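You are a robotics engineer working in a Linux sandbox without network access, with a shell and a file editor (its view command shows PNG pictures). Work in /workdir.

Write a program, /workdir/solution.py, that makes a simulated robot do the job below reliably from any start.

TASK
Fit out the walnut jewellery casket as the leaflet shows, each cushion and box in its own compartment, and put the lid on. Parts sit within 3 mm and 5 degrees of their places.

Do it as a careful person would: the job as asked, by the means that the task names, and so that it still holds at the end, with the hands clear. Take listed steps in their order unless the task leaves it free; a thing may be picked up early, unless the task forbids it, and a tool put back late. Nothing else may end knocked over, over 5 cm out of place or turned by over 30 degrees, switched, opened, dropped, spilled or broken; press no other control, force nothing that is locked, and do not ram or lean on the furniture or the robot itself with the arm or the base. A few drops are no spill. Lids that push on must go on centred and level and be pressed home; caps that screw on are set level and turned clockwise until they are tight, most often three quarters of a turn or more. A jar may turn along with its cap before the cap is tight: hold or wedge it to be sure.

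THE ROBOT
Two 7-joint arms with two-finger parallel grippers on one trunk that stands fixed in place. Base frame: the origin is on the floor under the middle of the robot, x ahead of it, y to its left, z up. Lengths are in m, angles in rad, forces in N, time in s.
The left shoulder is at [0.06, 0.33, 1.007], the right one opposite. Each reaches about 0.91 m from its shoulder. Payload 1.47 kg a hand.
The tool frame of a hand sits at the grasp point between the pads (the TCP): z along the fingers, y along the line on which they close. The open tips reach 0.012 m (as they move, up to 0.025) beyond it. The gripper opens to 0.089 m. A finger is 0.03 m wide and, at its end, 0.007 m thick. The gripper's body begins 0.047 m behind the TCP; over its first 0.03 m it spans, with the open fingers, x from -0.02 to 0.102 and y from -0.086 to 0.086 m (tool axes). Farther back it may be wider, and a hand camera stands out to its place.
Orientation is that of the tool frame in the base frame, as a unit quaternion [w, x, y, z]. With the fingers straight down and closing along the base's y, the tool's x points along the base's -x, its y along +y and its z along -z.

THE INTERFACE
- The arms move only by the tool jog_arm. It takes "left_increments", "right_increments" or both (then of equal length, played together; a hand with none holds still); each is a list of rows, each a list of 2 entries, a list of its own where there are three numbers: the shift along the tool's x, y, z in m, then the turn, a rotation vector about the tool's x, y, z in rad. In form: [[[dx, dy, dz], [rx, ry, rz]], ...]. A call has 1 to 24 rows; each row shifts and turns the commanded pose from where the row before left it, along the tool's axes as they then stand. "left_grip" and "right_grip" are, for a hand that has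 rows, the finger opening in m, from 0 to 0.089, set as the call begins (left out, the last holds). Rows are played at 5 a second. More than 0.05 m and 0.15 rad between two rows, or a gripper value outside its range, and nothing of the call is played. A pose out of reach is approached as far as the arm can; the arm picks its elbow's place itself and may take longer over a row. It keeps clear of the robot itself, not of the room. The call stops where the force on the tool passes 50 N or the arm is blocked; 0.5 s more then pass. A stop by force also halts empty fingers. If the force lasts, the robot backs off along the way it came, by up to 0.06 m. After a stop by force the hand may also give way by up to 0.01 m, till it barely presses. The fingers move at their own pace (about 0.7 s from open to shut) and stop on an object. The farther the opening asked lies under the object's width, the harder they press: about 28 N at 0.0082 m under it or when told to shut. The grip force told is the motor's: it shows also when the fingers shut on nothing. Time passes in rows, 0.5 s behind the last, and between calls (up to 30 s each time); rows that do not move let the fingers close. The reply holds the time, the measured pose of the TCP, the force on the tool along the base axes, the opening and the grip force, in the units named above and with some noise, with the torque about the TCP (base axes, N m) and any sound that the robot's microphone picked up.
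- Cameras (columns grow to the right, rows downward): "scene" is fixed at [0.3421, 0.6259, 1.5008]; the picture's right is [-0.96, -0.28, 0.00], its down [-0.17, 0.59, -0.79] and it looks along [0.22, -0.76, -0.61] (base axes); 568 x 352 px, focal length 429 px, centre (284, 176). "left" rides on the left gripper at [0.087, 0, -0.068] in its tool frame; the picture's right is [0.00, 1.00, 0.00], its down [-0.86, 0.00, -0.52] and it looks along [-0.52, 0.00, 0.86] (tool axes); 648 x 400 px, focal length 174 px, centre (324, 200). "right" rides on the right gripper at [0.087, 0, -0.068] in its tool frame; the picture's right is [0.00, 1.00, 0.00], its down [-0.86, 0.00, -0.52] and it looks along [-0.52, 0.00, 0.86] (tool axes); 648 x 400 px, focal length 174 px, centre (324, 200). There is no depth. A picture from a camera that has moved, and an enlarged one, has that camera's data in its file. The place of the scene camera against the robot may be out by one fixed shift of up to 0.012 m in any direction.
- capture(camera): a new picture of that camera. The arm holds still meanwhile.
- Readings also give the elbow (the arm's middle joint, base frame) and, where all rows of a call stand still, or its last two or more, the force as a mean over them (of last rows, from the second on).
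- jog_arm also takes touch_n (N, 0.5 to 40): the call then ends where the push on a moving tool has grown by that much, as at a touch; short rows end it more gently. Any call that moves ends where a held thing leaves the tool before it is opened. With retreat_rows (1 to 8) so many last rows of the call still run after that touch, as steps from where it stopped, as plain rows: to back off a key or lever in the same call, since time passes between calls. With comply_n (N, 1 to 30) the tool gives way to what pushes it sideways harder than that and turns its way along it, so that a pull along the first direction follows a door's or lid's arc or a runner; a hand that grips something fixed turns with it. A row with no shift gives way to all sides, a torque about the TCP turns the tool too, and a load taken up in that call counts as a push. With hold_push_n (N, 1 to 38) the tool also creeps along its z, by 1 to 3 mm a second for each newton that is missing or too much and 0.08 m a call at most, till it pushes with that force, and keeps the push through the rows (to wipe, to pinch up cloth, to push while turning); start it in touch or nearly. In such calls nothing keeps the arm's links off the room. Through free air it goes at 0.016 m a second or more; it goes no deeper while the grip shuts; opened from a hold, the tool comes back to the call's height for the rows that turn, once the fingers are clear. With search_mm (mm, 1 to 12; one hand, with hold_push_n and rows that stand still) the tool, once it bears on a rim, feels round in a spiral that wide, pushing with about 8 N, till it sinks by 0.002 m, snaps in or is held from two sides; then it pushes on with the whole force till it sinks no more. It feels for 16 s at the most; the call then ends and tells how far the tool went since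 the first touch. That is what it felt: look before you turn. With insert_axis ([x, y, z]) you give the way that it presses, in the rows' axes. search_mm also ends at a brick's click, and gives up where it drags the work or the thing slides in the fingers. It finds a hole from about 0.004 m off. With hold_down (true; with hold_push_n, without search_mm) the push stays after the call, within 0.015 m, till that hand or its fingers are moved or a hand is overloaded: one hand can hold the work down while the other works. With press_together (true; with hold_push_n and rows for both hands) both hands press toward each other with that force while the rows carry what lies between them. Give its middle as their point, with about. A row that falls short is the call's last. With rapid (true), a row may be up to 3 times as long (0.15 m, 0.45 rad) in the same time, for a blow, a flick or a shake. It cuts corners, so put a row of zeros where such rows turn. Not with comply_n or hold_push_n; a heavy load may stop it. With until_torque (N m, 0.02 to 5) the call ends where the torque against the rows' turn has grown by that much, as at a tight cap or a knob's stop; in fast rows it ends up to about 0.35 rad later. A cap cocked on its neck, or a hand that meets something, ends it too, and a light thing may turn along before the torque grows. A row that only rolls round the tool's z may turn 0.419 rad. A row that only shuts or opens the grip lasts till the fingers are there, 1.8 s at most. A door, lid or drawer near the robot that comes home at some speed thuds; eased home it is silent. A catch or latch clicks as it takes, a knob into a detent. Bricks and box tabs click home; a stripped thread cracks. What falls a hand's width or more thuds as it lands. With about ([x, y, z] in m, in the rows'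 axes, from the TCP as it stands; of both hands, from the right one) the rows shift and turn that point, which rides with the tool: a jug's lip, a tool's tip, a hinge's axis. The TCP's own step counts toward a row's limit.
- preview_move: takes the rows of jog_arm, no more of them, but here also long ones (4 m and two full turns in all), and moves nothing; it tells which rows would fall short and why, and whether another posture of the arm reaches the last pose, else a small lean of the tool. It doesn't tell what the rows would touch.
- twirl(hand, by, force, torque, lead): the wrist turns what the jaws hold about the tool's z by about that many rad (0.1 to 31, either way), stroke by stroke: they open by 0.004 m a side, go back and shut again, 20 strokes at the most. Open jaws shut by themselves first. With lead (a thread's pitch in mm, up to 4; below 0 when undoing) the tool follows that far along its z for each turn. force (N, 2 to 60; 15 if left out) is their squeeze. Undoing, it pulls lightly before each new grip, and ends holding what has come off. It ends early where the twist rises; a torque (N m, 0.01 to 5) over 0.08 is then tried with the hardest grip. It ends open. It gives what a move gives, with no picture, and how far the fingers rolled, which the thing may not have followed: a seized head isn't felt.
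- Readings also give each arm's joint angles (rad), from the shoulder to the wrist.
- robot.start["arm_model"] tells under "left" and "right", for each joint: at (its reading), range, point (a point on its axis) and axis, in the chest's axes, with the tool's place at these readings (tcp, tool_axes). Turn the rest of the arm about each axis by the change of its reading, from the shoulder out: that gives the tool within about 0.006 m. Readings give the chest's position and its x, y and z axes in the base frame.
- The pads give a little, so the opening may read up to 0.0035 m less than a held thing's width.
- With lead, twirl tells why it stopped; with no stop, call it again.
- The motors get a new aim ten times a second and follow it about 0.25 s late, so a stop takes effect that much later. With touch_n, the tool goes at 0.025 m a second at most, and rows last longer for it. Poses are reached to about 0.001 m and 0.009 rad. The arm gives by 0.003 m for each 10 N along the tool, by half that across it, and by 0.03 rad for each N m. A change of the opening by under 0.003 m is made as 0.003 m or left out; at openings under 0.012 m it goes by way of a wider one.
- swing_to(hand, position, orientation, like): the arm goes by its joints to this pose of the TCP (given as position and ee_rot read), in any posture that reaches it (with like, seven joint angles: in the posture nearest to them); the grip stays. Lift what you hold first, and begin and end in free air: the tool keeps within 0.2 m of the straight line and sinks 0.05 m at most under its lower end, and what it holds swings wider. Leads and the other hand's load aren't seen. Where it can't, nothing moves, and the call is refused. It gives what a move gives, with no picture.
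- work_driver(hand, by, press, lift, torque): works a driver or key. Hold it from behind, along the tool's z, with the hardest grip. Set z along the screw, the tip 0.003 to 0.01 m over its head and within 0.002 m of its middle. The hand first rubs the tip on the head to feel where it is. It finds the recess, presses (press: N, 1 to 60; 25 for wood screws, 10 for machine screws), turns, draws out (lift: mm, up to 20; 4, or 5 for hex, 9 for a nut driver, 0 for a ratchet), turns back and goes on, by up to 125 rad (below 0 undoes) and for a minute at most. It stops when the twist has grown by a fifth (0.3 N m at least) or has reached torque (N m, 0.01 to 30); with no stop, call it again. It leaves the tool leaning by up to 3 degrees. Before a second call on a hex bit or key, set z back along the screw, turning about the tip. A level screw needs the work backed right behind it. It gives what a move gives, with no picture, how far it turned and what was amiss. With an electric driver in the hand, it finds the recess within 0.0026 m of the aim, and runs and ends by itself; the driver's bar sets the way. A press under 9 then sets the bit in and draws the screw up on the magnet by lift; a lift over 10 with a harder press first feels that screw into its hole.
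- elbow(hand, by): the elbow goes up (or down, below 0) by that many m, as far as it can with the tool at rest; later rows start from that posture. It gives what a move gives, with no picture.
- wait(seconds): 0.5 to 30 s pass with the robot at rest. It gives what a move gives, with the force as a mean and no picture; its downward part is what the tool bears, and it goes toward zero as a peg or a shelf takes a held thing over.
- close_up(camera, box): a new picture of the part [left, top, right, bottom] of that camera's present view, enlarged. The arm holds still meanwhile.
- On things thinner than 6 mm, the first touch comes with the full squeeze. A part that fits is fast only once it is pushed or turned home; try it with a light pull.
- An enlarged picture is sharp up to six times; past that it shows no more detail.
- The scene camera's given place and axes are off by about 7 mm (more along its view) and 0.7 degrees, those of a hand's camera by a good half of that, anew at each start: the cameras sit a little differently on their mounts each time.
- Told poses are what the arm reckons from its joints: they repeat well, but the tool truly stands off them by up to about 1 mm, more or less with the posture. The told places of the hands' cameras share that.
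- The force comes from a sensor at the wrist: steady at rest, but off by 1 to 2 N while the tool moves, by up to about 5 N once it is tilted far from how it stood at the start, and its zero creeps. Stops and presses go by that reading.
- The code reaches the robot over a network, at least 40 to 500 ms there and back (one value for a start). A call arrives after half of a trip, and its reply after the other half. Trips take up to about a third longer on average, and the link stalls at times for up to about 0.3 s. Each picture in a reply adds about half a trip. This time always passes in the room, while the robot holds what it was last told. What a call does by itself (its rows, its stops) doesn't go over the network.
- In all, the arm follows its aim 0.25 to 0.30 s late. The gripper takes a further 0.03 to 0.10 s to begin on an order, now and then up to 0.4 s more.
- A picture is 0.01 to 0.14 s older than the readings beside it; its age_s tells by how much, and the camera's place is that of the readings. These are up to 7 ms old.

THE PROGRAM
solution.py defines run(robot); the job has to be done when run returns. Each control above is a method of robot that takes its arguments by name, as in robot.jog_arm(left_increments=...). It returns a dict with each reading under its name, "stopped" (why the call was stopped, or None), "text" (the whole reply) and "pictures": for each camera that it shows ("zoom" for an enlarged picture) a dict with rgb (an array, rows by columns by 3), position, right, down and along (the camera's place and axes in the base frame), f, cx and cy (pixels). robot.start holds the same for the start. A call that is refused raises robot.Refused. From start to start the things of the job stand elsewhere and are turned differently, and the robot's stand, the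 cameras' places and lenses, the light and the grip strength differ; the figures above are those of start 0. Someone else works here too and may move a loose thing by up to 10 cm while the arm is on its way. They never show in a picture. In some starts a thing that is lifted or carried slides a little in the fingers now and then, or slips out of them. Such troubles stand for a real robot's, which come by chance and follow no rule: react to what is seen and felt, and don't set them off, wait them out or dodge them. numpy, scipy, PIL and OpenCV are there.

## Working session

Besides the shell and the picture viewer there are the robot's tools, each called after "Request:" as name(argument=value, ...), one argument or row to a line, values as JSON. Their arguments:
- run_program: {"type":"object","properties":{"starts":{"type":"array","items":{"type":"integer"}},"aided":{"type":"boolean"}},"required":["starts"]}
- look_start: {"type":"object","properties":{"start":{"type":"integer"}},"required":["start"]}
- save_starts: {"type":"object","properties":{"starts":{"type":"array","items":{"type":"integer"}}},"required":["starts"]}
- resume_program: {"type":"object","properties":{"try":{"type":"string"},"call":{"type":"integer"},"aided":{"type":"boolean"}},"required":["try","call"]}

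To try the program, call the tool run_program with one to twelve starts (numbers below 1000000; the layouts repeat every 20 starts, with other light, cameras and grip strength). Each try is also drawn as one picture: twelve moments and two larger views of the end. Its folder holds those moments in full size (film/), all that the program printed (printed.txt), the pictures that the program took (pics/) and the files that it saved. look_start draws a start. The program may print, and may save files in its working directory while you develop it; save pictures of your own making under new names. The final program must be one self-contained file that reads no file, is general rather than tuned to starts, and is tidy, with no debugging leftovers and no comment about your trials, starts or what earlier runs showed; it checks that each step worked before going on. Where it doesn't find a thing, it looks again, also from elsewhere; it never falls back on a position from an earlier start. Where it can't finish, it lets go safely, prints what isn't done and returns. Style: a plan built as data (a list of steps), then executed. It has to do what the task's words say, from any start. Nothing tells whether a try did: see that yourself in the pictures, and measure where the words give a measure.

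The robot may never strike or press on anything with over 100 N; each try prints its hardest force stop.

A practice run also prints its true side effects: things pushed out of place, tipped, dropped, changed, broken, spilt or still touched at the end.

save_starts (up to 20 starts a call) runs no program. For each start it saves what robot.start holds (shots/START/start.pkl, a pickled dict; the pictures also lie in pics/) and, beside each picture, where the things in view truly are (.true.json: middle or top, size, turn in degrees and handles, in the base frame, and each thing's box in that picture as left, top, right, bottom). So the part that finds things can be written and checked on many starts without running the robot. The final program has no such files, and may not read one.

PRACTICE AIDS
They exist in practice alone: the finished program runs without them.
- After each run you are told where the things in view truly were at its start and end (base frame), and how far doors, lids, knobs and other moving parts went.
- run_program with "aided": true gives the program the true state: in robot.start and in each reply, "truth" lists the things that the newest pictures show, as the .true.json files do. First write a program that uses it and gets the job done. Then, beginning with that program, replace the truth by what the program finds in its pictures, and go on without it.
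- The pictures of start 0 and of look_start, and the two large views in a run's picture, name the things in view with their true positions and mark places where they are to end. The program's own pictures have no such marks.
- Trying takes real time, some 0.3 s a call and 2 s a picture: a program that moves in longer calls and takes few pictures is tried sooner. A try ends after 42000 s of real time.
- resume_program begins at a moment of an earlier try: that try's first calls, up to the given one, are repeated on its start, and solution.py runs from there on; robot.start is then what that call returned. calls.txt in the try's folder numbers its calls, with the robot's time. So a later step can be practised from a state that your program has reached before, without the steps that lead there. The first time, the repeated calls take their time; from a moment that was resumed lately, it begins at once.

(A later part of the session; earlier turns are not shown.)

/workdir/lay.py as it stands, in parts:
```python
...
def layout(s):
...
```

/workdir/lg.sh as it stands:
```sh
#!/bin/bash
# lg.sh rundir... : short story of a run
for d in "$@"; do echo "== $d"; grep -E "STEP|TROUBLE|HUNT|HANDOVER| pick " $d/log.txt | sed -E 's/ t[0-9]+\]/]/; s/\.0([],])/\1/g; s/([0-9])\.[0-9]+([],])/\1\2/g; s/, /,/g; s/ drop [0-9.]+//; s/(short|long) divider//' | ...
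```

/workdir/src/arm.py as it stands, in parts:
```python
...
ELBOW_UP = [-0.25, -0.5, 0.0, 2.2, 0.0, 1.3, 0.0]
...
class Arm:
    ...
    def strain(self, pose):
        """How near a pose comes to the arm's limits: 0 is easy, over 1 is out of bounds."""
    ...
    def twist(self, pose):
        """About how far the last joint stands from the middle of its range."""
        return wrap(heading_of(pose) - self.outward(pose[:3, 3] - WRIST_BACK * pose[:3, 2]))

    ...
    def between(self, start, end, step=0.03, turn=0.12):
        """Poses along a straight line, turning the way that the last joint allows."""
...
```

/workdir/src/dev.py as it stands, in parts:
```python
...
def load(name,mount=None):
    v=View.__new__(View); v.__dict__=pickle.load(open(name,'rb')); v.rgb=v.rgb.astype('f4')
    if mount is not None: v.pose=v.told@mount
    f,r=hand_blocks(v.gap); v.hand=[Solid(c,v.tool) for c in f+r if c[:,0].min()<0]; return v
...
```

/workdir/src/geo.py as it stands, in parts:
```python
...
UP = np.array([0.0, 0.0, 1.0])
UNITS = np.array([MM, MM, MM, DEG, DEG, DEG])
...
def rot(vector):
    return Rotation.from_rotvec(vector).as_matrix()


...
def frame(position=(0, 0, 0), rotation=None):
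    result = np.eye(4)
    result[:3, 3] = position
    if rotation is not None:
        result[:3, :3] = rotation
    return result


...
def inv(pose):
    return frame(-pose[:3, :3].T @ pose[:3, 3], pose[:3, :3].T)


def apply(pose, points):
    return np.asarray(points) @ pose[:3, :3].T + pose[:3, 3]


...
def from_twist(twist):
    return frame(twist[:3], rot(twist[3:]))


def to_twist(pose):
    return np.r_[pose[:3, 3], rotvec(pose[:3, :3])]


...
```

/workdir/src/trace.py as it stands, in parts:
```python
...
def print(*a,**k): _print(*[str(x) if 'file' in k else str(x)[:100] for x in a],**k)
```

```bash
cd /workdir && ./lg.sh runs/019_start130 runs/019_start140 runs/019_start142
```

```text
== runs/019_start130
[c57] STEP ,lengthwise
[c61]  pick [65,-255,0,0,0,90] right at [-33,0,44] head 0 lean 34 w 0.005 0.019
[c70] TROUBLE the right arm was stopped: stopped in row 7 (right hand): the held thing left the tool; the commanded pose is n
[c85]  HUNT 25  ([65,-257,15],'yaw',90,'tilt',1)
[c98]  HUNT 31  ([65,-257,15],'yaw',90,'tilt',1)
[c98]  pick [66,-258,0,-1,-1,90] right at [-33,0,44] head 0 lean 34 w 0.005 0.019
[c111] TROUBLE DROP at 0.28
[c124]  HUNT 37  ([61,-242,23],'yaw',-90,'tilt',1)
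[c138]  HUNT 43  ([61,-242,24],'yaw',90,'tilt',0)
[c138]  pick [61,-242,9,0,0,90] right at [-33,0,44] head 0 lean 34 w 0.005 0.019
[c163] STEP ,right slots
[c169]  pick [13,-220,0,0,0,90] right at [-40,0,42] head 0 lean 10 w 0.005 0.019
[c182] TROUBLE DROP at 0.58
[c193]  HUNT 59  ([24,-156,26],'yaw',49,'tilt',105)
[c209]  HUNT 65  ([23,-156,27],'yaw',49,'tilt',106)
[c209]  pick [12,-147,31,106,33,50] right at [0,14,13] head 180 lean 0 w 0.030403907567047438 0.0444
[c218]  HANDOVER [-20,-83,130,-53,135,79] [-69,-76,119,131,22,61]
[c221] TROUBLE the right arm fell short of its aim
[c237]  HUNT 71  ([23,-156,26],'yaw',49,'tilt',105)
[c253]  HUNT 77  ([23,-156,26],'yaw',49,'tilt',105)
[c253]  pick [12,-147,30,106,33,50] right at [0,14,13] head 180 lean 0 w 0.030403907567047438 0.0444
[c262]  HANDOVER [-20,-83,130,-53,135,79] [-69,-76,119,131,22,61]
[c265] TROUBLE the right arm fell short of its aim
[c281]  HUNT 83  ([23,-156,26],'yaw',49,'tilt',105)
[c297]  HUNT 89  ([23,-156,26],'yaw',-131,'tilt',105)
[c297]  pick [11,-147,30,-35,112,-72] right at [0,-12,12] head 0 lean 0 w 0.030216037657234563 0.0442
[c306]  HANDOVER [-20,-83,131,-56,130,84] [-69,-76,118,127,19,63]
[c309] TROUBLE the right arm fell short of its aim
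[c325]  HUNT 95  ([24,-156,26],'yaw',49,'tilt',106)
[c340]  HUNT 101  ([24,-156,26],'yaw',49,'tilt',105)
[c340]  pick [12,-148,30,106,33,50] right at [0,14,13] head 180 lean 0 w 0.030403907567047438 0.0444
[c349]  HANDOVER [-20,-83,130,-53,135,79] [-69,-76,119,131,22,61]
[c352] TROUBLE the right arm fell short of its aim
[c368]  HUNT 107  ([25,-157,26],'yaw',-131,'tilt',105)
[c385]  HUNT 113  ([25,-157,26],'yaw',-131,'tilt',105)
[c385]  pick [13,-148,30,-36,112,-72] right at [0,-16,15] head 180 lean 0 w 0.03 0.044
[c395]  HANDOVER [-25,-95,97,-134,0,-4] [-64,-64,102,134,1,14]
[c401]  pick [-24,-95,75,-44,-2,-3] left at [-40,0,42] head 0 lean 10 w 0.005 0.019
[c441] STEP ,middle slots
[c446]  pick [-97,-220,-1,0,0,90] left at [27,-0,42] head 180 lean 10 w 0.005 0.019
[c459] TROUBLE DROP at 0.63
[c471]  HUNT 137  None
[c482]  pick [-46,-221,0,0,0,90] right at [-41,0,43] head 0 lean 20 w 0.005 0.019
[c507] STEP ,left slots
[c521]  HUNT 155  None
[c533]  HUNT 161  None
[c555]  HUNT 169  ([-57,-128,15],'yaw',147,'tilt',153)
[c564]  HUNT 173  ([-58,-128,15],'yaw',-33,'tilt',153)
[c564]  pick [-54,-123,29,147,-44,-11] right at [44,12,-12] head 180 lean 15 w 0.01676982658048701 0.0308
[c573] TROUBLE the fingers did not close on the 
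[c582]  HUNT 179  ([-57,-128,15],'yaw',147,'tilt',154)
[c582]  pick [-54,-123,28,-48,-161,37] right at [-44,-11,-9] head 0 lean 0 w 0.01676982658048701 0.0308
[c591] TROUBLE the fingers did not close on the 
[c600]  HUNT 185  ([-57,-128,15],'yaw',147,'tilt',154)
[c600]  pick [-54,-123,28,-48,-161,37] right at [-44,-11,-9] head 0 lean 0 w 0.01676982658048701 0.0308
[c609] TROUBLE the fingers did not close on the 
[c619]  HUNT 191  ([-57,-128,15],'yaw',147,'tilt',154)
[c619]  pick [-54,-123,28,-49,-161,37] right at [-44,-11,-9] head 0 lean 0 w 0.01676982658048701 0.0308
[c628] TROUBLE the fingers did not close on the 
[c637]  HUNT 197  ([-57,-128,15],'yaw',-33,'tilt',154)
[c637]  pick [-54,-123,29,148,-45,-10] right at [44,11,-9] head 180 lean 0 w 0.01676982658048701 0.0308
[c646] TROUBLE the fingers did not close on the 
[c656]  HUNT 203  ([-57,-128,15],'yaw',-33,'tilt',154)
[c656]  pick [-54,-123,28,149,-45,-10] right at [44,11,-9] head 180 lean 0 w 0.01676982658048701 0.0308
[c665] TROUBLE the fingers did not close on the 
[c674]  HUNT 209  ([-57,-128,15],'yaw',147,'tilt',154)
[c674]  pick [-54,-123,29,-49,-162,37] right at [-44,-11,-9] head 0 lean 0 w 0.01676982658048701 0.0308
[c683] TROUBLE the fingers did not close on the 
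[c693]  HUNT 215  ([-57,-128,15],'yaw',-33,'tilt',155)
[c693]  pick [-54,-123,29,149,-45,-10] right at [44,11,-9] head 180 lean 0 w 0.01676982658048701 0.0308
[c702] TROUBLE the fingers did not close on the 
== runs/019_start140
[c56] STEP ,lengthwise
[c60]  pick [65,-255,0,0,0,90] right at [-27,0,40] head 0 lean 0 w 0.005 0.019
[c73] TROUBLE DROP at 0.26
[c84]  HUNT 25  ([61,-239,23],'yaw',-90,'tilt',1)
[c97]  HUNT 31  ([61,-239,27],'yaw',90,'tilt',3)
[c97]  pick [60,-239,12,2,2,90] right at [27,0,42] head 0 lean 10 w 0.005 0.019
[c128] STEP ,right slots
[c132]  pick [13,-220,0,0,0,90] right at [-27,0,40] head 0 lean 0 w 0.005 0.019
[c145] TROUBLE DROP at 0.45
[c156]  HUNT 49  ([29,-172,12],'yaw',-136,'tilt',104)
[c164]  pick [-97,-220,0,0,0,90] right at [-27,0,40] head 0 lean 0 w 0.005 0.019
[c188] STEP ,middle slots
[c192]  pick [-42,-220,0,0,0,90] right at [-27,0,40] head 0 lean 0 w 0.005 0.019
[c205] TROUBLE DROP at 0.76
[c216]  HUNT 69  ([5,-48,41],'yaw',-149,'tilt',93)
[c228]  HUNT 75  ([4,-48,41],'yaw',30,'tilt',93)
[c228]  pick [-3,-35,42,92,20,28] right at [-21,27,15] head 180 lean 15 w 0.03 0.038
[c237]  HANDOVER [-36,-32,126,47,122,51] [-53,32,123,121,-33,32]
[c242]  pick [-47,-11,95,5,50,131] left at [33,-0,44] head 180 lean 34 w 0.005 0.019
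[c271] STEP ,left slots
[c281]  HUNT 91  ([29,-172,12],'yaw',44,'tilt',105)
[c281]  pick [19,-161,16,97,44,25] right at [-22,19,15] head 180 lean 15 w 0.03 0.044
[c290]  HANDOVER [-39,50,85,-55,-114,-39] [-50,109,114,124,9,-30]
[c296] TROUBLE the left arm fell short of its aim
[c313]  HUNT 99  ([28,-171,12],'yaw',43,'tilt',104)
[c325]  HUNT 105  ([28,-171,10],'yaw',-137,'tilt',95)
[c325]  pick [18,-160,12,-49,107,-102] right at [44,-16,15] head 180 lean 0 w 0.03 0.044
[c334]  HANDOVER [-36,48,96,-55,-116,-34] [-53,111,153,128,21,-38]
[c340] TROUBLE the left arm fell short of its aim
[c357]  HUNT 113  ([27,-170,12],'yaw',44,'tilt',99)
[c369]  HUNT 119  ([27,-170,12],'yaw',-136,'tilt',97)
[c369]  pick [17,-159,13,-51,109,-101] right at [22,-19,15] head 180 lean 15 w 0.03 0.044
[c378]  HANDOVER [-41,49,85,-56,-109,-36] [-48,110,114,122,12,-36]
[c384] TROUBLE the left arm fell short of its aim
[c401]  HUNT 127  ([28,-170,12],'yaw',44,'tilt',99)
[c414]  HUNT 133  ([28,-170,12],'yaw',44,'tilt',99)
[c414]  pick [18,-159,14,90,42,26] right at [-22,19,15] head 180 lean 15 w 0.03 0.044
[c423]  HANDOVER [-39,50,85,-55,-114,-39] [-50,109,114,124,9,-30]
[c429] TROUBLE the left arm fell short of its aim
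[c447]  HUNT 141  ([29,-169,11],'yaw',44,'tilt',91)
[c460]  HUNT 147  ([29,-169,12],'yaw',-136,'tilt',99)
[c460]  pick [19,-159,14,-52,111,-100] right at [22,-19,15] head 180 lean 15 w 0.03 0.044
[c469]  HANDOVER [-41,49,85,-56,-109,-36] [-48,110,114,122,12,-36]
[c475] TROUBLE the left arm fell short of its aim
[c492]  HUNT 155  ([29,-168,11],'yaw',42,'tilt',97)
[c505]  HUNT 161  ([29,-168,12],'yaw',42,'tilt',98)
[c505]  pick [19,-157,14,91,41,25] right at [-22,16,15] head 180 lean 0 w 0.03 0.044
[c514]  HANDOVER [-39,-110,119,60,133,62] [-50,-49,130,123,-41,17]
[c520]  pick [-50,-91,96,16,33,129] left at [33,-0,44] head 180 lean 34 w 0.005 0.019
[c537] TROUBLE DROP at 0.92
[c550]  HUNT 171  ([-3,56,41],'yaw',22,'tilt',109)
[c565]  HUNT 177  ([-2,56,38],'yaw',23,'tilt',99)
[c565]  pick [3,42,41,-92,-37,-5] right at [44,-20,15] head 180 lean 0 w 0.03 0.044
[c574]  HANDOVER [-9,61,99,-134,2,-4] [-80,98,100,134,-0,13]
[c579]  pick [-51,67,73,-44,-2,-4] left at [-27,0,42] head 0 lean 10 w 0.005 0.019
== runs/019_start142
[c56] STEP ,lengthwise
[c60]  pick [64,-255,1,0,0,90] right at [-27,0,42] head 0 lean 10 w 0.005 0.019
[c74] TROUBLE DROP at 0.48
[c85]  HUNT 25  ([43,-171,41],'yaw',-90,'tilt',16)
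[c100]  HUNT 31  ([42,-171,41],'yaw',-90,'tilt',16)
[c100]  pick [42,-167,27,13,12,-90] right at [27,-0,42] head 180 lean 10 w 0.005 0.019
[c137] STEP ,right slots
[c143]  pick [12,-220,-1,0,0,90] right at [-27,0,40] head 0 lean 0 w 0.005 0.019
[c156] TROUBLE DROP at 0.16
[c167]  HUNT 51  None
[c175]  pick [-98,-220,0,0,0,90] right at [-27,0,40] head 0 lean 0 w 0.005 0.019
[c207] STEP ,middle slots
[c211]  pick [-43,-220,0,0,0,90] right at [-27,0,42] head 0 lean 10 w 0.005 0.019
[c224] TROUBLE DROP at 0.83
[c238]  HUNT 73  ([-4,-22,39],'yaw',5,'tilt',89)
[c250]  HUNT 79  ([-4,-22,39],'yaw',5,'tilt',89)
[c250]  pick [-2,-37,39,-89,4,12] left at [-22,-23,15] head 180 lean 15 w 0.03 0.044
[c259]  HANDOVER [-36,-53,86,40,-111,38] [-53,-106,113,-120,14,48]
[c265] TROUBLE the right arm fell short of its aim
[c281]  HUNT 87  ([-4,-21,40],'yaw',5,'tilt',88)
[c293]  HUNT 93  ([-4,-21,39],'yaw',4,'tilt',89)
[c293]  pick [-3,-36,39,-89,2,9] left at [-22,-23,15] head 180 lean 15 w 0.03 0.044
[c302]  HANDOVER [-36,-53,86,40,-111,38] [-53,-106,113,-120,14,48]
[c308] TROUBLE the right arm fell short of its aim
[c324]  HUNT 101  ([-4,-21,39],'yaw',-176,'tilt',89)
[c336]  HUNT 107  ([-4,-21,39],'yaw',-176,'tilt',89)
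[c336]  pick [-3,-36,39,-3,-121,-122] left at [22,23,15] head 180 lean 15 w 0.03 0.044
[c345]  HANDOVER [-38,26,110,42,-103,33] [-51,-26,139,-115,19,58]
[c351] TROUBLE the right arm fell short of its aim
[c367]  HUNT 115  ([-4,-23,39],'yaw',4,'tilt',89)
[c379]  HUNT 121  ([-3,-23,39],'yaw',4,'tilt',89)
[c379]  pick [-2,-38,39,-89,3,9] left at [-22,-23,15] head 180 lean 0 w 0.03 0.044
[c388]  HANDOVER [-37,-56,106,39,-114,36] [-52,-103,143,-122,27,55]
[c394] TROUBLE the right arm fell short of its aim
[c410]  HUNT 129  ([-3,-23,42],'yaw',-176,'tilt',102)
[c422]  HUNT 135  ([-3,-23,39],'yaw',-176,'tilt',89)
[c422]  pick [-2,-38,39,-3,-121,-122] left at [22,26,15] head 180 lean 15 w 0.03 0.044
[c431]  HANDOVER [-37,27,110,42,-103,33] [-52,-27,139,-115,19,58]
[c437] TROUBLE the right arm fell short of its aim
[c453]  HUNT 143  ([-3,-24,42],'yaw',-176,'tilt',102)
[c465]  HUNT 149  ([-3,-24,39],'yaw',4,'tilt',89)
[c465]  pick [-2,-39,38,-89,3,8] left at [-22,-26,15] head 180 lean 15 w 0.03 0.044
[c474]  HANDOVER [-35,-52,87,40,-111,38] [-54,-107,112,-120,14,48]
[c480]  pick [-71,-68,84,83,-79,136] right at [28,-0,43] head 180 lean 20 w 0.005 0.019
[c490] TROUBLE the left arm fell short of its aim
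[c509]  HUNT 159  ([12,-220,14],'yaw',90,'tilt',1)
[c525]  HUNT 165  ([-70,-150,14],'yaw',0,'tilt',1)
[c525]  pick [-70,-149,-1,1,0,0] right at [-27,0,42] head 0 lean 10 w 0.005 0.019
[c562] STEP ,left slots
[c575]  HUNT 183  ([13,-220,15],'yaw',90,'tilt',2)
[c584]  HUNT 187  ([12,-220,14],'yaw',90,'tilt',1)
[c584]  pick [13,-220,-1,-1,-1,90] right at [-27,0,42] head 0 lean 10 w 0.005 0.019
[c597] TROUBLE DROP at 0.48
[c608]  HUNT 193  ([-5,-125,36],'yaw',-123,'tilt',75)
[c623]  HUNT 199  ([-5,-125,36],'yaw',57,'tilt',75)
[c623]  pick [8,-131,32,-51,-56,30] right at [-22,-16,15] head 180 lean 0 w 0.03 0.044
[c632]  HANDOVER [-74,-92,114,-134,-2,-19] [-15,-67,135,133,-11,15]
[c637]  pick [-49,-95,99,-46,-13,-10] left at [40,0,40] head 0 lean 0 w 0.005 0.019
```

```bash
cd /workdir && grep -B6 -m1 "fell short" runs/019_start130/log.txt | cut -c1-200; echo; grep -B8 -m1 "fell short" runs/019_start140/log.txt | cut -c1-200; echo; grep -B8 -m1 "fell short" runs/019_start142/log.txt| cut -c1-200; grep -B8 "c490.*fell short" runs/019_start142/log.txt| cut -c1-200; ls runs/019_start130 | grep -v -E "^(v|f|u|hunt)[0-9]" ; sed -n 219,223p runs/019_start130/calls.txt | cut -c1-600; python - <<'E'
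import pickle,numpy as np
s=pickle.load(open('/workdir/shots/0/start.pkl','rb'))
np.set_printoptions(precision=3,suppress=True,linewidth=150)
for k,v in s['arm_model']['right'].items(): print(k,np.array(v).tolist())
print(s['arm_model']['left']['range'])
E
```

```text
[c210 t490]    q right [-0.3, 0.9, 0.9, 1.3, -0.5, 1.0, -0.2]
[c211 t490]     fit [69]  q0.75 s1.00 [-0.4, -0.83, -0.06, -0.06, -0.02, 0.09]
[c214 t495]   feel False left [-0.34, -0.27, 0.43] F [-0.3, -0.1, -0.1] T [0.03, -0.04, -0.01]
[c215 t495]     fit [70]  q0.74 s1.00 [-0.08, -0.42, 0.09, -0.1, -0.03, -0.12]
[c217 t499]  picked gap 0.0299 27.4 F [-0.1, 0.0, 0.1]
[c218 t502]  HANDOVER [-20.12, -83.9, 130.54, -53.98, 135.37, 79.69] [-69.88, -76.1, 119.46, 131.48, 22.33, 61.13]
[c221 t512] TROUBLE the right arm fell short of its aim

[c295 t600]     fit [97, 98]  q0.21 s0.84 [3.11, -1.47, 0.96, -3.35, -0.4, -2.12]
[c295 t600]     fit [97, 98]  q0.57 s0.96 [-4.44, -2.34, 0.35, -8.25, 0.08, 4.19]
[c295 t600]     fit [97, 98]  q0.59 s0.96 [5.45, -1.21, 0.32, -7.98, 0.09, 4.25]
[c295 t600]     fit [97, 98]  q0.65 s0.88 [-0.74, -3.44, 0.21, -10.37, 1.13, -5.7]
[c295 t600]     fit [97, 98]  q0.71 s0.87 [-0.43, -0.39, 0.27, -10.76, 1.11, -4.94]
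[c295 t600]     fit [97, 98]  q0.77 s0.89 [-5.74, -3.29, 0.25, -9.87, 1.1, -5.11]
[c295 t600]     fit [97, 98]  q0.80 s0.89 [-0.03, -0.62, -0.06, -1.5, 0.04, 0.06]
[c295 t600]   held vs goal [0.14, -2.16, -0.4, -11.1, 0.65, 0.89] slip [-0.47, -2.71, 0.3, -11.41, 0.62, 0.94]
[c296 t606] TROUBLE the left arm fell short of its aim

[c264 t506]     fit [85, 86]  q0.27 s0.80 [1.53, 0.88, 1.7, -0.84, -0.55, -0.66]
[c264 t506]     fit [85, 86]  q0.29 s0.79 [3.74, 1.97, 2.0, 5.77, -0.61, 1.08]
[c264 t506]     fit [85, 86]  q0.13 s0.96 [-3.37, -1.29, -0.46, 8.51, 1.11, 4.36]
[c264 t506]     fit [85, 86]  q0.27 s0.96 [-2.59, 2.01, 0.37, 3.94, 0.97, 2.75]
[c264 t506]     fit [85, 86]  q0.29 s0.87 [-2.67, -0.97, -0.48, 6.42, 1.26, -0.83]
[c264 t506]     fit [85, 86]  q0.27 s0.94 [1.32, 3.63, -0.0, 11.45, 1.18, 6.69]
[c264 t506]     fit [85, 86]  q0.71 s1.00 [-0.0, 0.11, -0.01, 0.33, -0.02, 0.0]
[c264 t506]   held vs goal [-0.63, -0.09, -0.16, -0.1, -0.4, 0.43] slip [-0.13, -0.7, 0.14, -0.34, -0.43, 0.37]
[c265 t512] TROUBLE the right arm fell short of its aim
[c479 t1014]   held vs goal [0.08, 1.27, -0.04, -0.92, 0.1, 1.98] slip [0.19, 0.67, -0.27, -0.57, -0.08, 1.71]
[c480 t1020]    q right [-0.0, 1.3, -0.0, 0.4, 1.0, 2.1, 0.4]
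[c480 t1020]  pick short divider[-71, -68, 84, 83, -79, 136] right at [28.0, -0.0, 43.0] head 180 lean 20 w 0.005 0.019 drop 0.0
[c481 t1022]    q right [0.1, 0.9, -0.2, 1.0, 1.1, 1.9, 0.1]
[c482 t1022]     fit [157]  q0.88 s0.94 [-0.46, -0.24, -1.52, -0.14, 0.15, 0.13]
[c485 t1028]   feel False left [0.75, 0.71, 0.24] F [-0.3, 0.7, 1.4] T [-0.2, -0.14, 0.01] part [1.75, 17.22, 16.56, 6.11, -126.07, 127.63]
[c486 t1028]     fit [158]  q0.83 s0.94 [-0.02, 0.21, 0.2, -0.18, 0.06, 0.14]
[c488 t1031]  picked gap 0.0052 26.6 F [-0.6, 0.6, 1.4]
[c490 t1035] TROUBLE the left arm fell short of its aim
calls.txt
film
film.png
log.txt
pics
printed.txt
solution.py
219 507.5 s jog_arm
220 510.3 s jog_arm
221 511.7 s jog_arm
222 513.0 s wait
223 514.0 s jog_arm
at [-0.93707, -0.63565, 0.53477, 2.13593, 0.30718, 1.57149, 2.64924]
range [[-3.05433, 3.05433], [-2.02458, 2.05949], [-3.05433, 3.05433], [-0.05236, 3.15905], [-3.05433, 3.05433], [-1.65806, 3.10669], [-3.05433, 3.05433]]
point [[0.06, -0.33, 0.0], [0.06, -0.33, 0.0], [-0.043, -0.1898, 0.2358], [0.0001, -0.2033, 0.2626], [0.313, -0.3445, 0.3366], [0.313, -0.3445, 0.3366], [0.3799, -0.3804, 0.2396]]
axis [[0.0, 0.0, 1.0], [0.8058, 0.5922, 0.0], [-0.3515, 0.4784, 0.8047], [0.4505, 0.8399, -0.3025], [0.8813, -0.4726, 0.0004], [0.4726, 0.8813, -0.0002], [-0.0004, 0.0, -1.0]]
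slides [False, False, False, False, False, False, False]
tcp [0.3799, -0.3804, 0.0898]
tool_axes [[-1.0, -0.0001, 0.0004], [-0.0001, 1.0, 0.0], [-0.0004, 0.0, -1.0]]
[[-3.05433, 3.05433], [-2.02458, 2.05949], [-3.05433, 3.05433], [-0.05236, 3.15905], [-3.05433, 3.05433], [-1.65806, 3.10669], [-3.05433, 3.05433]]
```

```bash
cd /workdir && cat lib.py lay.py t14.py src/dev.py; sed -n 1,400p src/fit.py | head -190
```

```text
import os
for _m in 'geo parts view fit stray arm bench grasp job dev'.split():
    if os.path.exists(f'/workdir/src/{_m}.py'): exec(compile(open(f'/workdir/src/{_m}.py').read(),f'src/{_m}.py','exec'))
KIND={k.name:k for k in ALL_KINDS}
def bench_from(f):
    st,vs,area,kinds=pickle.load(open(f,'rb'))
    B=Bench(st['base'],{kind: sum(step.kind is kind for step in PLAN) for kind in ALL_KINDS})
    def S(d): s=Solid.__new__(Solid); s.__dict__=d; return s
    B.things=[Thing(KIND[n],p,pl) for n,p,pl in st['things']]; B.leaflet=S(st['leaflet']); B.blocks=[S(d) for d in st['holders']]
    return B,[load(f'{os.path.dirname(f)}/v{n:03d}.pkl') for n in vs],area,[KIND[k] for k in kinds]
from lib import *
import json,time,sys
STOCK={}
def layout(s):
    st=pickle.load(open(f'shots/{s}/start.pkl','rb'))
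    class Rb: start=st
    A=[Arm(Rb,k) for k in('right','left')]
    T={}
    for c in ('scene','left','right'):
        for x in json.load(open(f'/workdir/shots/{s}/pics/000_{c}.true.json'))['things']:
            if 'size' in x: T[(x['name'],tuple(x['centre']))]=x
    T=list(T.values()); d=T[0]
    C=flat([*d['centre'][:2],d['foot_top_z'][0]],(d['yaw']+90)*DEG)@frame([-.0655,.254,0])
    B=Bench(C,STOCK); B.leaflet=B._easel(C@frame((.111,-.03,0)),235)
    ks={'long divider':[LONG_DIVIDER],'short divider':[SHORT_DIVIDER]*3,'ring cushion':[RED_CUSHION]*2+[BLUE_CUSHION]*2,'enamel earring box':[WHITE_BOX,YELLOW_BOX,TEAL_BOX],'glazed casket lid':[LID]}
    for t in T:
        if t['name'] not in ks: continue
        k=ks[t['name']].pop(0); R=rot(UP*(t['yaw']+(0 if k.form=='divider' else 90))*DEG)
        off=B.local(np.array(t['centre']))-BOARD.mean(0); ax=(np.abs(off)-np.ptp(BOARD,axis=0)/2)[:2].argmax()
        R=rot(np.cross(UP,C[:3,ax]*np.sign(off[ax]))*t['tilt']*DEG)@R
        B.things.append(Thing(k,frame(t['centre'],R)@frame((0,0,-.015 if k is not LID else -.018))))
    B.note_holders(); return B,A
from lay import *
import glob
def d(gr): return f"{gr.arm.side[0]}{np.arccos(-gr.tool[:3,2]@gr.way)/DEG:.0f}p{(gr.opening-gr.width)*1000:.0f}w{gr.width*1e3:.0f}"
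for f in sorted(glob.glob('runs/*/found*.pkl')):
    n=int(f.split('start')[1].split('/')[0])%20
    B0,A=layout(n); B,_,pose,(kind,)=bench_from(f.replace('found','lost')); p,extra=pickle.load(open(f,'rb'))
    B.things=[t for t in B.things if not np.allclose(t.pose,pose)]; th=Thing(kind,p); B.things.append(th)
    B.blocks=B0.blocks
    for b in B.blocks: b.to_own=b.to_own@B0.base@inv(B.base)
    st=[s for s in PLAN if s.kind is kind][-1]; G=B.base@flat(np.multiply(st.place,MM),st.turn*DEG)
    t0=time.time(); g=choose_grasp(B,A,th,G); w=g and d(g)
    if not g:
        h=choose_hand_over(B,A,th,G); w=h and 'HO '+d(h[0])+' '+d(h[1])
    print(f[14:-4],kind.name,np.round(B.local(th.middle)*1e3),round(tilt_of(p)/DEG),w,round(time.time()-t0,1))
import pickle
_n=[0]
def keep(v,name):
    d={k:x for k,x in v.__dict__.items() if k!='hand'}; d['rgb']=np.clip(v.rgb,0,255).astype('u1')
    pickle.dump(d,open(name+'.pkl','wb')); return v
def load(name,mount=None):
    v=View.__new__(View); v.__dict__=pickle.load(open(name,'rb')); v.rgb=v.rgb.astype('f4')
    if mount is not None: v.pose=v.told@mount
    f,r=hand_blocks(v.gap); v.hand=[Solid(c,v.tool) for c in f+r if c[:,0].min()<0]; return v
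def show(a,tag=''):
    print(tag,a.side,a.pose[:3,3].round(4),'F',a.force,'T',a.torque,'gap',a.gap,a.squeeze,'q7',a.joints,a.stopped)
def tw(p): return (to_twist(p)/[MM,MM,MM,DEG,DEG,DEG]).round(2).tolist()
def draw(v,items,screens=()):
    im=np.clip(v.rgb,0,255).astype('u1')[:,:,::-1].copy()
    for patches,pose in items:
        for pa in patches:
            P,N,S=outline(v,pa,pose,screens)
            for u in v.project(apply(pose,P[S])): cv2.circle(im,tuple((u*16).astype(int)),9,(255,0,255),-1,cv2.LINE_AA,4)
    return im
# --------------------------------------------------------------------------
# Finding things: a template gives a rough place, the outline an exact one
# --------------------------------------------------------------------------

@dataclass
class Fit:
    pose: np.ndarray
    quality: float      # the share of the visible outline that lies on an edge, all four sides counting alike
    seen: float         # the share of the outline that is in sight


def outline(view, patch, pose, screens):
    """Points on a patch's outline (own frame), their normals in the picture, and which show."""
    to_camera = inv(view.pose) @ pose
    hulls, points, normals, owners = [], [], [], []
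    for number, body in enumerate(patch.bodies + patch.fill):
        pixels = view.pixels(apply(to_camera, body))
        first = cv2.convexHull(np.float32(pixels), returnPoints=False)[:, 0]
        second = np.roll(first, -1)
        sides = pixels[second] - pixels[first]
        lengths = np.linalg.norm(sides, axis=1) + 1e-9
        outward = np.c_[sides[:, 1], -sides[:, 0]] / lengths[:, None]
        hulls.append((outward, (outward * pixels[first]).sum(axis=1)))
        if number < len(patch.bodies):
            marks = np.r_[0, np.cumsum(lengths)]
            spacing = max(4.0, marks[-1] / 160)
            along = np.arange(min(spacing, marks[-1]) / 2, marks[-1], spacing)
            side = np.searchsorted(marks, along) - 1
            share = ((along - marks[side]) / lengths[side])[:, None]
            points.append(body[first[side]] * (1 - share) + body[second[side]] * share)
            normals.append(outward[side])
            owners.append(np.full(len(side), number))
    points, normals, owners = np.vstack(points), np.vstack(normals), np.concatenate(owners)
    pixels = view.pixels(apply(to_camera, points))
    free = np.ones(len(points), bool)
    for number, (outward, limit) in enumerate(hulls):
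        free &= (((pixels + 2.5 * normals) @ outward.T - limit).max(axis=1) > 0) | (owners == number)
    screens = [*screens, *(Solid(own, pose) for own in patch.screens)]
    return points[free], normals[free], view.shows(apply(pose, points[free]), screens)


def side_of(points, extent):
    """The end (0 or 1) or flank (2 or 3) of a thing to which each of its points is nearest."""
    inset = extent - np.abs(points)
    return np.where(inset[:, 0] < inset[:, 1] + 0.3 * MM, 0 + (points[:, 0] > 0), 2 + (points[:, 1] > 0))


def find_edges(view, patch, pixels, normals, reach):
    """Along each normal, the offset to the likeliest edge and whether it is a clear one."""
    offsets = np.arange(-np.ceil(reach) - 3, np.ceil(reach) + 3.1, 0.5)
    rgb = 0
    for aside in (-1.5, 0, 1.5):
        line = np.float32((pixels + aside * normals[:, ::-1] * [1, -1])[:, None]
                          + normals[:, None] * offsets[:, None])
        rgb = rgb + cv2.remap(view.rgb, line[..., 0], line[..., 1], cv2.INTER_LINEAR,
                              borderMode=cv2.BORDER_REPLICATE) / 3
    slope = np.linalg.norm(gaussian_filter1d(rgb, 1.6, axis=1, order=1), axis=2)
    tones = np.log(gaussian_filter1d(rgb, 1.0, axis=1) + 20) @ np.float32(patch.tones).T
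    drop = (tones[:, :-8] - tones[:, 8:]).max(axis=2)
    before, here, after = slope[:, 3:-5], slope[:, 4:-4], slope[:, 5:-3]
    offsets = offsets[4:-4]
    merit = np.minimum(drop, 3 * patch.contrast) * np.exp(-(offsets / reach) ** 2)
    merit[(here < before) | (here <= after) | (drop < patch.contrast)] = 0
    best = np.arange(len(pixels)), merit.argmax(axis=1)
    bend = np.minimum(before[best] - 2 * here[best] + after[best], -1e-6)
    return offsets[best[1]] + np.clip(0.25 * (before[best] - after[best]) / bend, -0.5, 0.5), merit[best] > 0


def fit_outline(views, patches, pose, spread, screens=(), reaches=(4, 2.5, 1.5, 1, 0.7), about=None):
    """Move a model until its outline lies on the edges in the pictures.

    `spread` is how far the pose may be off: three shifts in mm and three turns
    in degrees, in the frame `about`. `reaches` are the search widths in mm.
    """
    about = pose if about is None else about
    in_about = inv(about) @ pose
    spread = UNITS * spread
    extent = np.abs(np.vstack(patches[0].bodies)).max(axis=0)
    moved = about
    quality = seen = 0.0
    for reach in reaches:
        rows, misses, scales, qualities, sights = [], [], [], [], []
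        for view in views:
            to_camera = inv(view.pose) @ moved
            good, tried, total = np.zeros(4), np.zeros(4), 0
            for patch in patches:
                points, normals, shown = outline(view, patch, moved @ in_about, screens)
                total += len(points)
                if shown.sum() < 3:
                    continue
                side = side_of(points[shown], extent)
                points, normals = apply(in_about, points[shown]), normals[shown]
                in_camera = apply(to_camera, points)
                zoom = view.focal / np.maximum(in_camera[:, 2], 0.02)
                per_mm = np.median(zoom) * MM
                offset, clear = find_edges(view, patch, view.pixels(in_camera), normals, max(2.0, reach * per_mm))
                good += np.bincount(side, clear & (np.abs(offset) < max(1.2, 0.6 * per_mm)), 4)
                tried += np.bincount(side, minlength=4)
                lift = -(normals * in_camera[:, :2]).sum(axis=1) / np.maximum(in_camera[:, 2], 0.02)
                pull = (np.c_[normals, lift] * zoom[:, None]) @ to_camera[:3, :3]
                rows.append(np.c_[pull, np.cross(points, pull)][clear] * spread)
                misses.append(offset[clear])
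                scales.append(np.full(clear.sum(), max(0.6, 0.35 * reach * per_mm)))
            sights.append(tried.sum() / max(total, 1))
            if sights[-1] > 0.2:
                qualities.append(np.average(good / np.maximum(tried, 1), weights=np.minimum(tried, 8)))
        if not qualities or sum(map(len, misses)) < 8:
            return Fit(pose, 0.0, max(sights))
        quality, seen = min(qualities), max(sights)
        rows, misses, scales = np.vstack(rows), np.concatenate(misses), np.concatenate(scales)
        so_far = to_twist(inv(about) @ moved) / spread
        step = np.zeros(6)
        for _ in range(6):
            weight = 1 / (scales ** 2 + (misses - rows @ step) ** 2) / 6
            step = np.linalg.solve(rows.T @ (rows * weight[:, None]) + np.eye(6),
                                   rows.T @ (misses * weight) - so_far)
        moved = moved @ from_twist(step * spread)
    return Fit(moved @ in_about, quality, seen)


CELL = 2 * MM


@functools.lru_cache(maxsize=None)
def template(kind, degrees):
    """Weights that take the mean over a thing's face, less the mean just outside it."""
    band = 4 * MM if kind.form == "divider" else 6 * MM
    faces = [apply(flat((0, 0, 0), degrees * DEG), face)[:, :2] / CELL for face in kind.face]
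    half = (np.abs(np.vstack(faces)).max(axis=0) + band / CELL + 2).astype(int)
    fine = np.zeros((2 * half[::-1] + 1) * 3, np.uint8)
    for face in faces:
        cv2.fillConvexPoly(fine, cv2.convexHull(np.int32(((face + half) * 3 + 1) * 16)), 1, shift=4)
    away = cv2.distanceTransform(1 - fine, cv2.DIST_L2, 3)
    around = (away > 0) & (away < 3 * band / CELL)
    weights = np.float32(fine / fine.sum() - around / around.sum())
    return cv2.resize(weights, tuple(2 * half + 1), interpolation=cv2.INTER_AREA) * 9


def level_grid(area, height):
    low, high = area.min(axis=0), area.max(axis=0)
    xs, ys = np.meshgrid(np.arange(low[0], high[0], CELL), np.arange(low[1], high[1], CELL))
    return np.dstack([xs, ys, np.full(xs.shape, height)])


def rough_places(view, kind, base, area, count, screens=(), lookalikes=(), degrees=None):
    """The likeliest poses of a level thing in `area` of the frame `base`.

    What shows against the `lookalikes`, solids of the thing's own colour, is left out.
    """
    degrees = degrees or range(0, 180, 15 if kind.form in ("cushion", "box") else 3)
    grid = level_grid(area, kind.face[0][0, 2])
    points = apply(base, grid)
    likeness = kind.colour.likeness(view.colours(points))
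    alike, eye = likeness > 0, view.pose[:3, 3]
    likeness[alike] *= view.shows(points[alike], screens) & ~hidden(2 * points[alike] - eye, lookalikes, eye)
    if likeness.sum() < 60:
        return []
    scores = np.array([cv2.filter2D(likeness, -1, template(kind, angle), borderType=cv2.BORDER_REPLICATE)
                       for angle in degrees])
    best = scores.max(axis=0)
    poses = []
    while len(poses) < count and best.max() > 0.25:
        row, column = np.unravel_index(best.argmax(), best.shape)
        poses.append(base @ flat((*grid[row, column, :2], 0), degrees[scores[:, row, column].argmax()] * DEG))
        best[Solid(kind.bulk[0], poses[-1]).distance(points) < 12 * MM] = 0
    return poses


def colour_share(view, kind, pose, screens=()):
    """How much of the face at this pose has the kind's colour; None if it is out of sight."""
    shares = np.array(list(itertools.product(np.linspace(0.15, 0.85, 6), repeat=2)))
    points = apply(pose, np.vstack([face.min(axis=0) + np.ptp(face, axis=0) * np.c_[shares, shares[:, 0]]
                                    for face in kind.face]))
    points = points[view.shows(points, screens)]
    return kind.colour.likeness(view.colours(points[None])).mean() if len(points) >= 10 else None
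```

```bash
cd /workdir && cat > ik.py <<'E'
from lay import *
np.set_printoptions(precision=2,suppress=True,linewidth=150)
ST=pickle.load(open('shots/0/start.pkl','rb'))
def fk(side,q):
    m=ST['arm_model'][side]; T=np.eye(4); pts=[]
    for a,p,q0,qq in zip(m['axis'],m['point'],m['at'],q):
        pts.append(apply(T,p)+ST['chest position'])
        T=T@frame(p)@frame(rotation=rot(np.array(a)*(qq-q0)))@frame(-np.array(p))
    return frame(ST['chest position'])@T@frame(m['tcp'],np.array(m['tool_axes']).T),pts
def ik(side,pose,q0=None):
    q=np.array(ELBOW_UP if q0 is None else q0,float)
    def f(q): return np.r_[to_twist(inv(pose)@fk(side,q)[0])*[1,1,1,.3,.3,.3],q[2]*.3]
    r=least_squares(f,q); return r.x,r.cost
def path_ik(arm,pose):
    q=None
    for p in arm.between(arm.parking,pose,.05,.2): q,c=ik(arm.side,p,q)
    return q,c
if __name__=='__main__':
  for s,side,t,d in [(130,0,[-20.12,-83.9,130.54,-53.98,135.37,79.69],0),(140,1,[-50,109,114,124,9,-30],.08),(140,1,[-53,111,153,128,21,-38],.08),(142,0,[-53,-106,113,-120,14,48],.08),(142,0,[-51,-26,139,-115,19,58],.08),(142,1,[-35,-52,87,40,-111,38],.08),
     (140,0,[-36,-32,126,47,122,51],.08),(140,1,[-53,32,123,121,-33,32],.08),(140,0,[-9,61,99,-134,2,-4],.08),(140,1,[-80,98,100,134,-0,13],.08)]:
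    B,A=layout(s%20); a=A[side]
    for dd in {0,d}:
        p=B.base@from_twist(UNITS*t)@frame(-dd*UP); q,c=path_ik(a,p); pts=fk(a.side,q)[1]
        print(s,a.side,dd,p[:3,3],'z',p[:3,2],'q',q,round(c,5),'strain',round(a.strain(p),2),'span',np.linalg.norm(pts[4]-pts[0]).round(2),'tw',round(a.twist(p),2))
E
python ik.py
```

```text
130 right 0 [ 0.69 -0.01  0.95] z [-0.02  0.86 -0.52] q [0.21 0.72 0.   1.33 1.14 1.19 2.17] 0.0 strain 0.79 span 0.58 tw -2.33
140 left 0 [0.63 0.01 0.94] z [-0.37 -0.77 -0.53] q [ 0.2   0.86 -0.    1.1   0.97  1.57  0.06] 0.0 strain 0.08 span 0.61 tw 0.58
140 left 0.08 [0.66 0.07 0.98] z [-0.37 -0.77 -0.53] q [ 0.08  0.96 -0.    0.81  0.94  1.76  0.15] 0.0 strain 0.78 span 0.64 tw 0.48
140 left 0 [0.63 0.01 0.98] z [-0.4  -0.72 -0.57] q [ 0.2   0.86 -0.    0.96  0.9   1.66  0.38] 0.0 strain 0.46 span 0.62 tw 0.73
140 left 0.08 [0.66 0.07 1.03] z [-0.4  -0.72 -0.57] q [0.09 1.14 0.   0.37 0.94 1.94 0.56] 1e-05 strain 1.31 span 0.65 tw 0.64
142 right 0 [ 0.59 -0.07  0.95] z [-0.53  0.74 -0.42] q [0.09 0.85 0.   1.14 0.94 1.83 0.17] 0.0 strain 0.0 span 0.61 tw -0.67
142 right 0.08 [ 0.63 -0.13  0.98] z [-0.53  0.74 -0.42] q [-0.02  1.13  0.    0.58  0.98  2.07  0.35] 0.0 strain 1.09 span 0.65 tw -0.57
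142 right 0 [0.58 0.01 0.97] z [-0.59  0.74 -0.32] q [ 0.2   0.98 -0.    0.92  1.09  1.88  0.44] 0.0 strain 0.51 span 0.63 tw -0.89
142 right 0.08 [ 0.63 -0.05  1.  ] z [-0.59  0.74 -0.32] q [0.08 1.27 0.   0.36 1.16 2.08 0.65] 7e-05 strain 1.56 span 0.65 tw -0.8
142 left 0 [ 0.6  -0.02  0.92] z [-0.54 -0.73 -0.41] q [ 0.22  1.05 -0.    0.89  1.02  1.76 -2.26] 0.0 strain 0.78 span 0.63 tw -2.04
142 left 0.08 [0.64 0.04 0.96] z [-0.54 -0.73 -0.41] q [ 0.11  1.3   0.    0.37  1.05  1.98 -2.07] 5e-05 strain 1.51 span 0.65 tw -2.13
140 right 0 [ 0.63 -0.13  0.95] z [ 0.79  0.29 -0.54] q [ 0.35  0.22  0.    1.96 -3.26  0.04  1.28] 0.0 strain 0.73 span 0.46 tw 2.29
140 right 0.08 [ 0.57 -0.15  1.  ] z [ 0.79  0.29 -0.54] q [ 0.36 -0.05  0.    2.16 -3.32 -0.03  1.34] 0.0 strain 0.99 span 0.42 tw 2.29
140 left 0 [ 0.62 -0.07  0.95] z [ 0.12 -0.84 -0.54] q [ 0.43  0.5  -0.    1.69  1.34  0.81 -1.1 ] 0.0 strain 0.0 span 0.52 tw -0.56
140 left 0.08 [0.61 0.   0.99] z [ 0.12 -0.84 -0.54] q [ 0.31  0.33  0.    1.81  1.25  0.92 -1.08] 0.0 strain 0.0 span 0.5 tw -0.67
140 right 0 [ 0.67 -0.04  0.93] z [ 0.11  0.71 -0.69] q [ 0.26  0.54 -0.    1.6   1.    0.9  -0.26] 0.0 strain 0.0 span 0.54 tw -0.27
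140 right 0.08 [ 0.66 -0.1   0.98] z [ 0.11  0.71 -0.69] q [ 0.15  0.41 -0.    1.64  0.93  1.03 -0.23] 0.0 strain 0.0 span 0.53 tw -0.17
140 left 0 [0.6  0.   0.93] z [ 0.11 -0.72 -0.69] q [ 0.38  0.38 -0.    1.86  1.11  0.77 -0.47] 0.0 strain 0.0 span 0.49 tw 0.12
140 left 0.08 [0.59 0.06 0.98] z [ 0.11 -0.72 -0.69] q [ 0.26  0.22  0.    1.92  1.01  0.9  -0.42] 0.0 strain 0.0 span 0.47 tw 0.02
```

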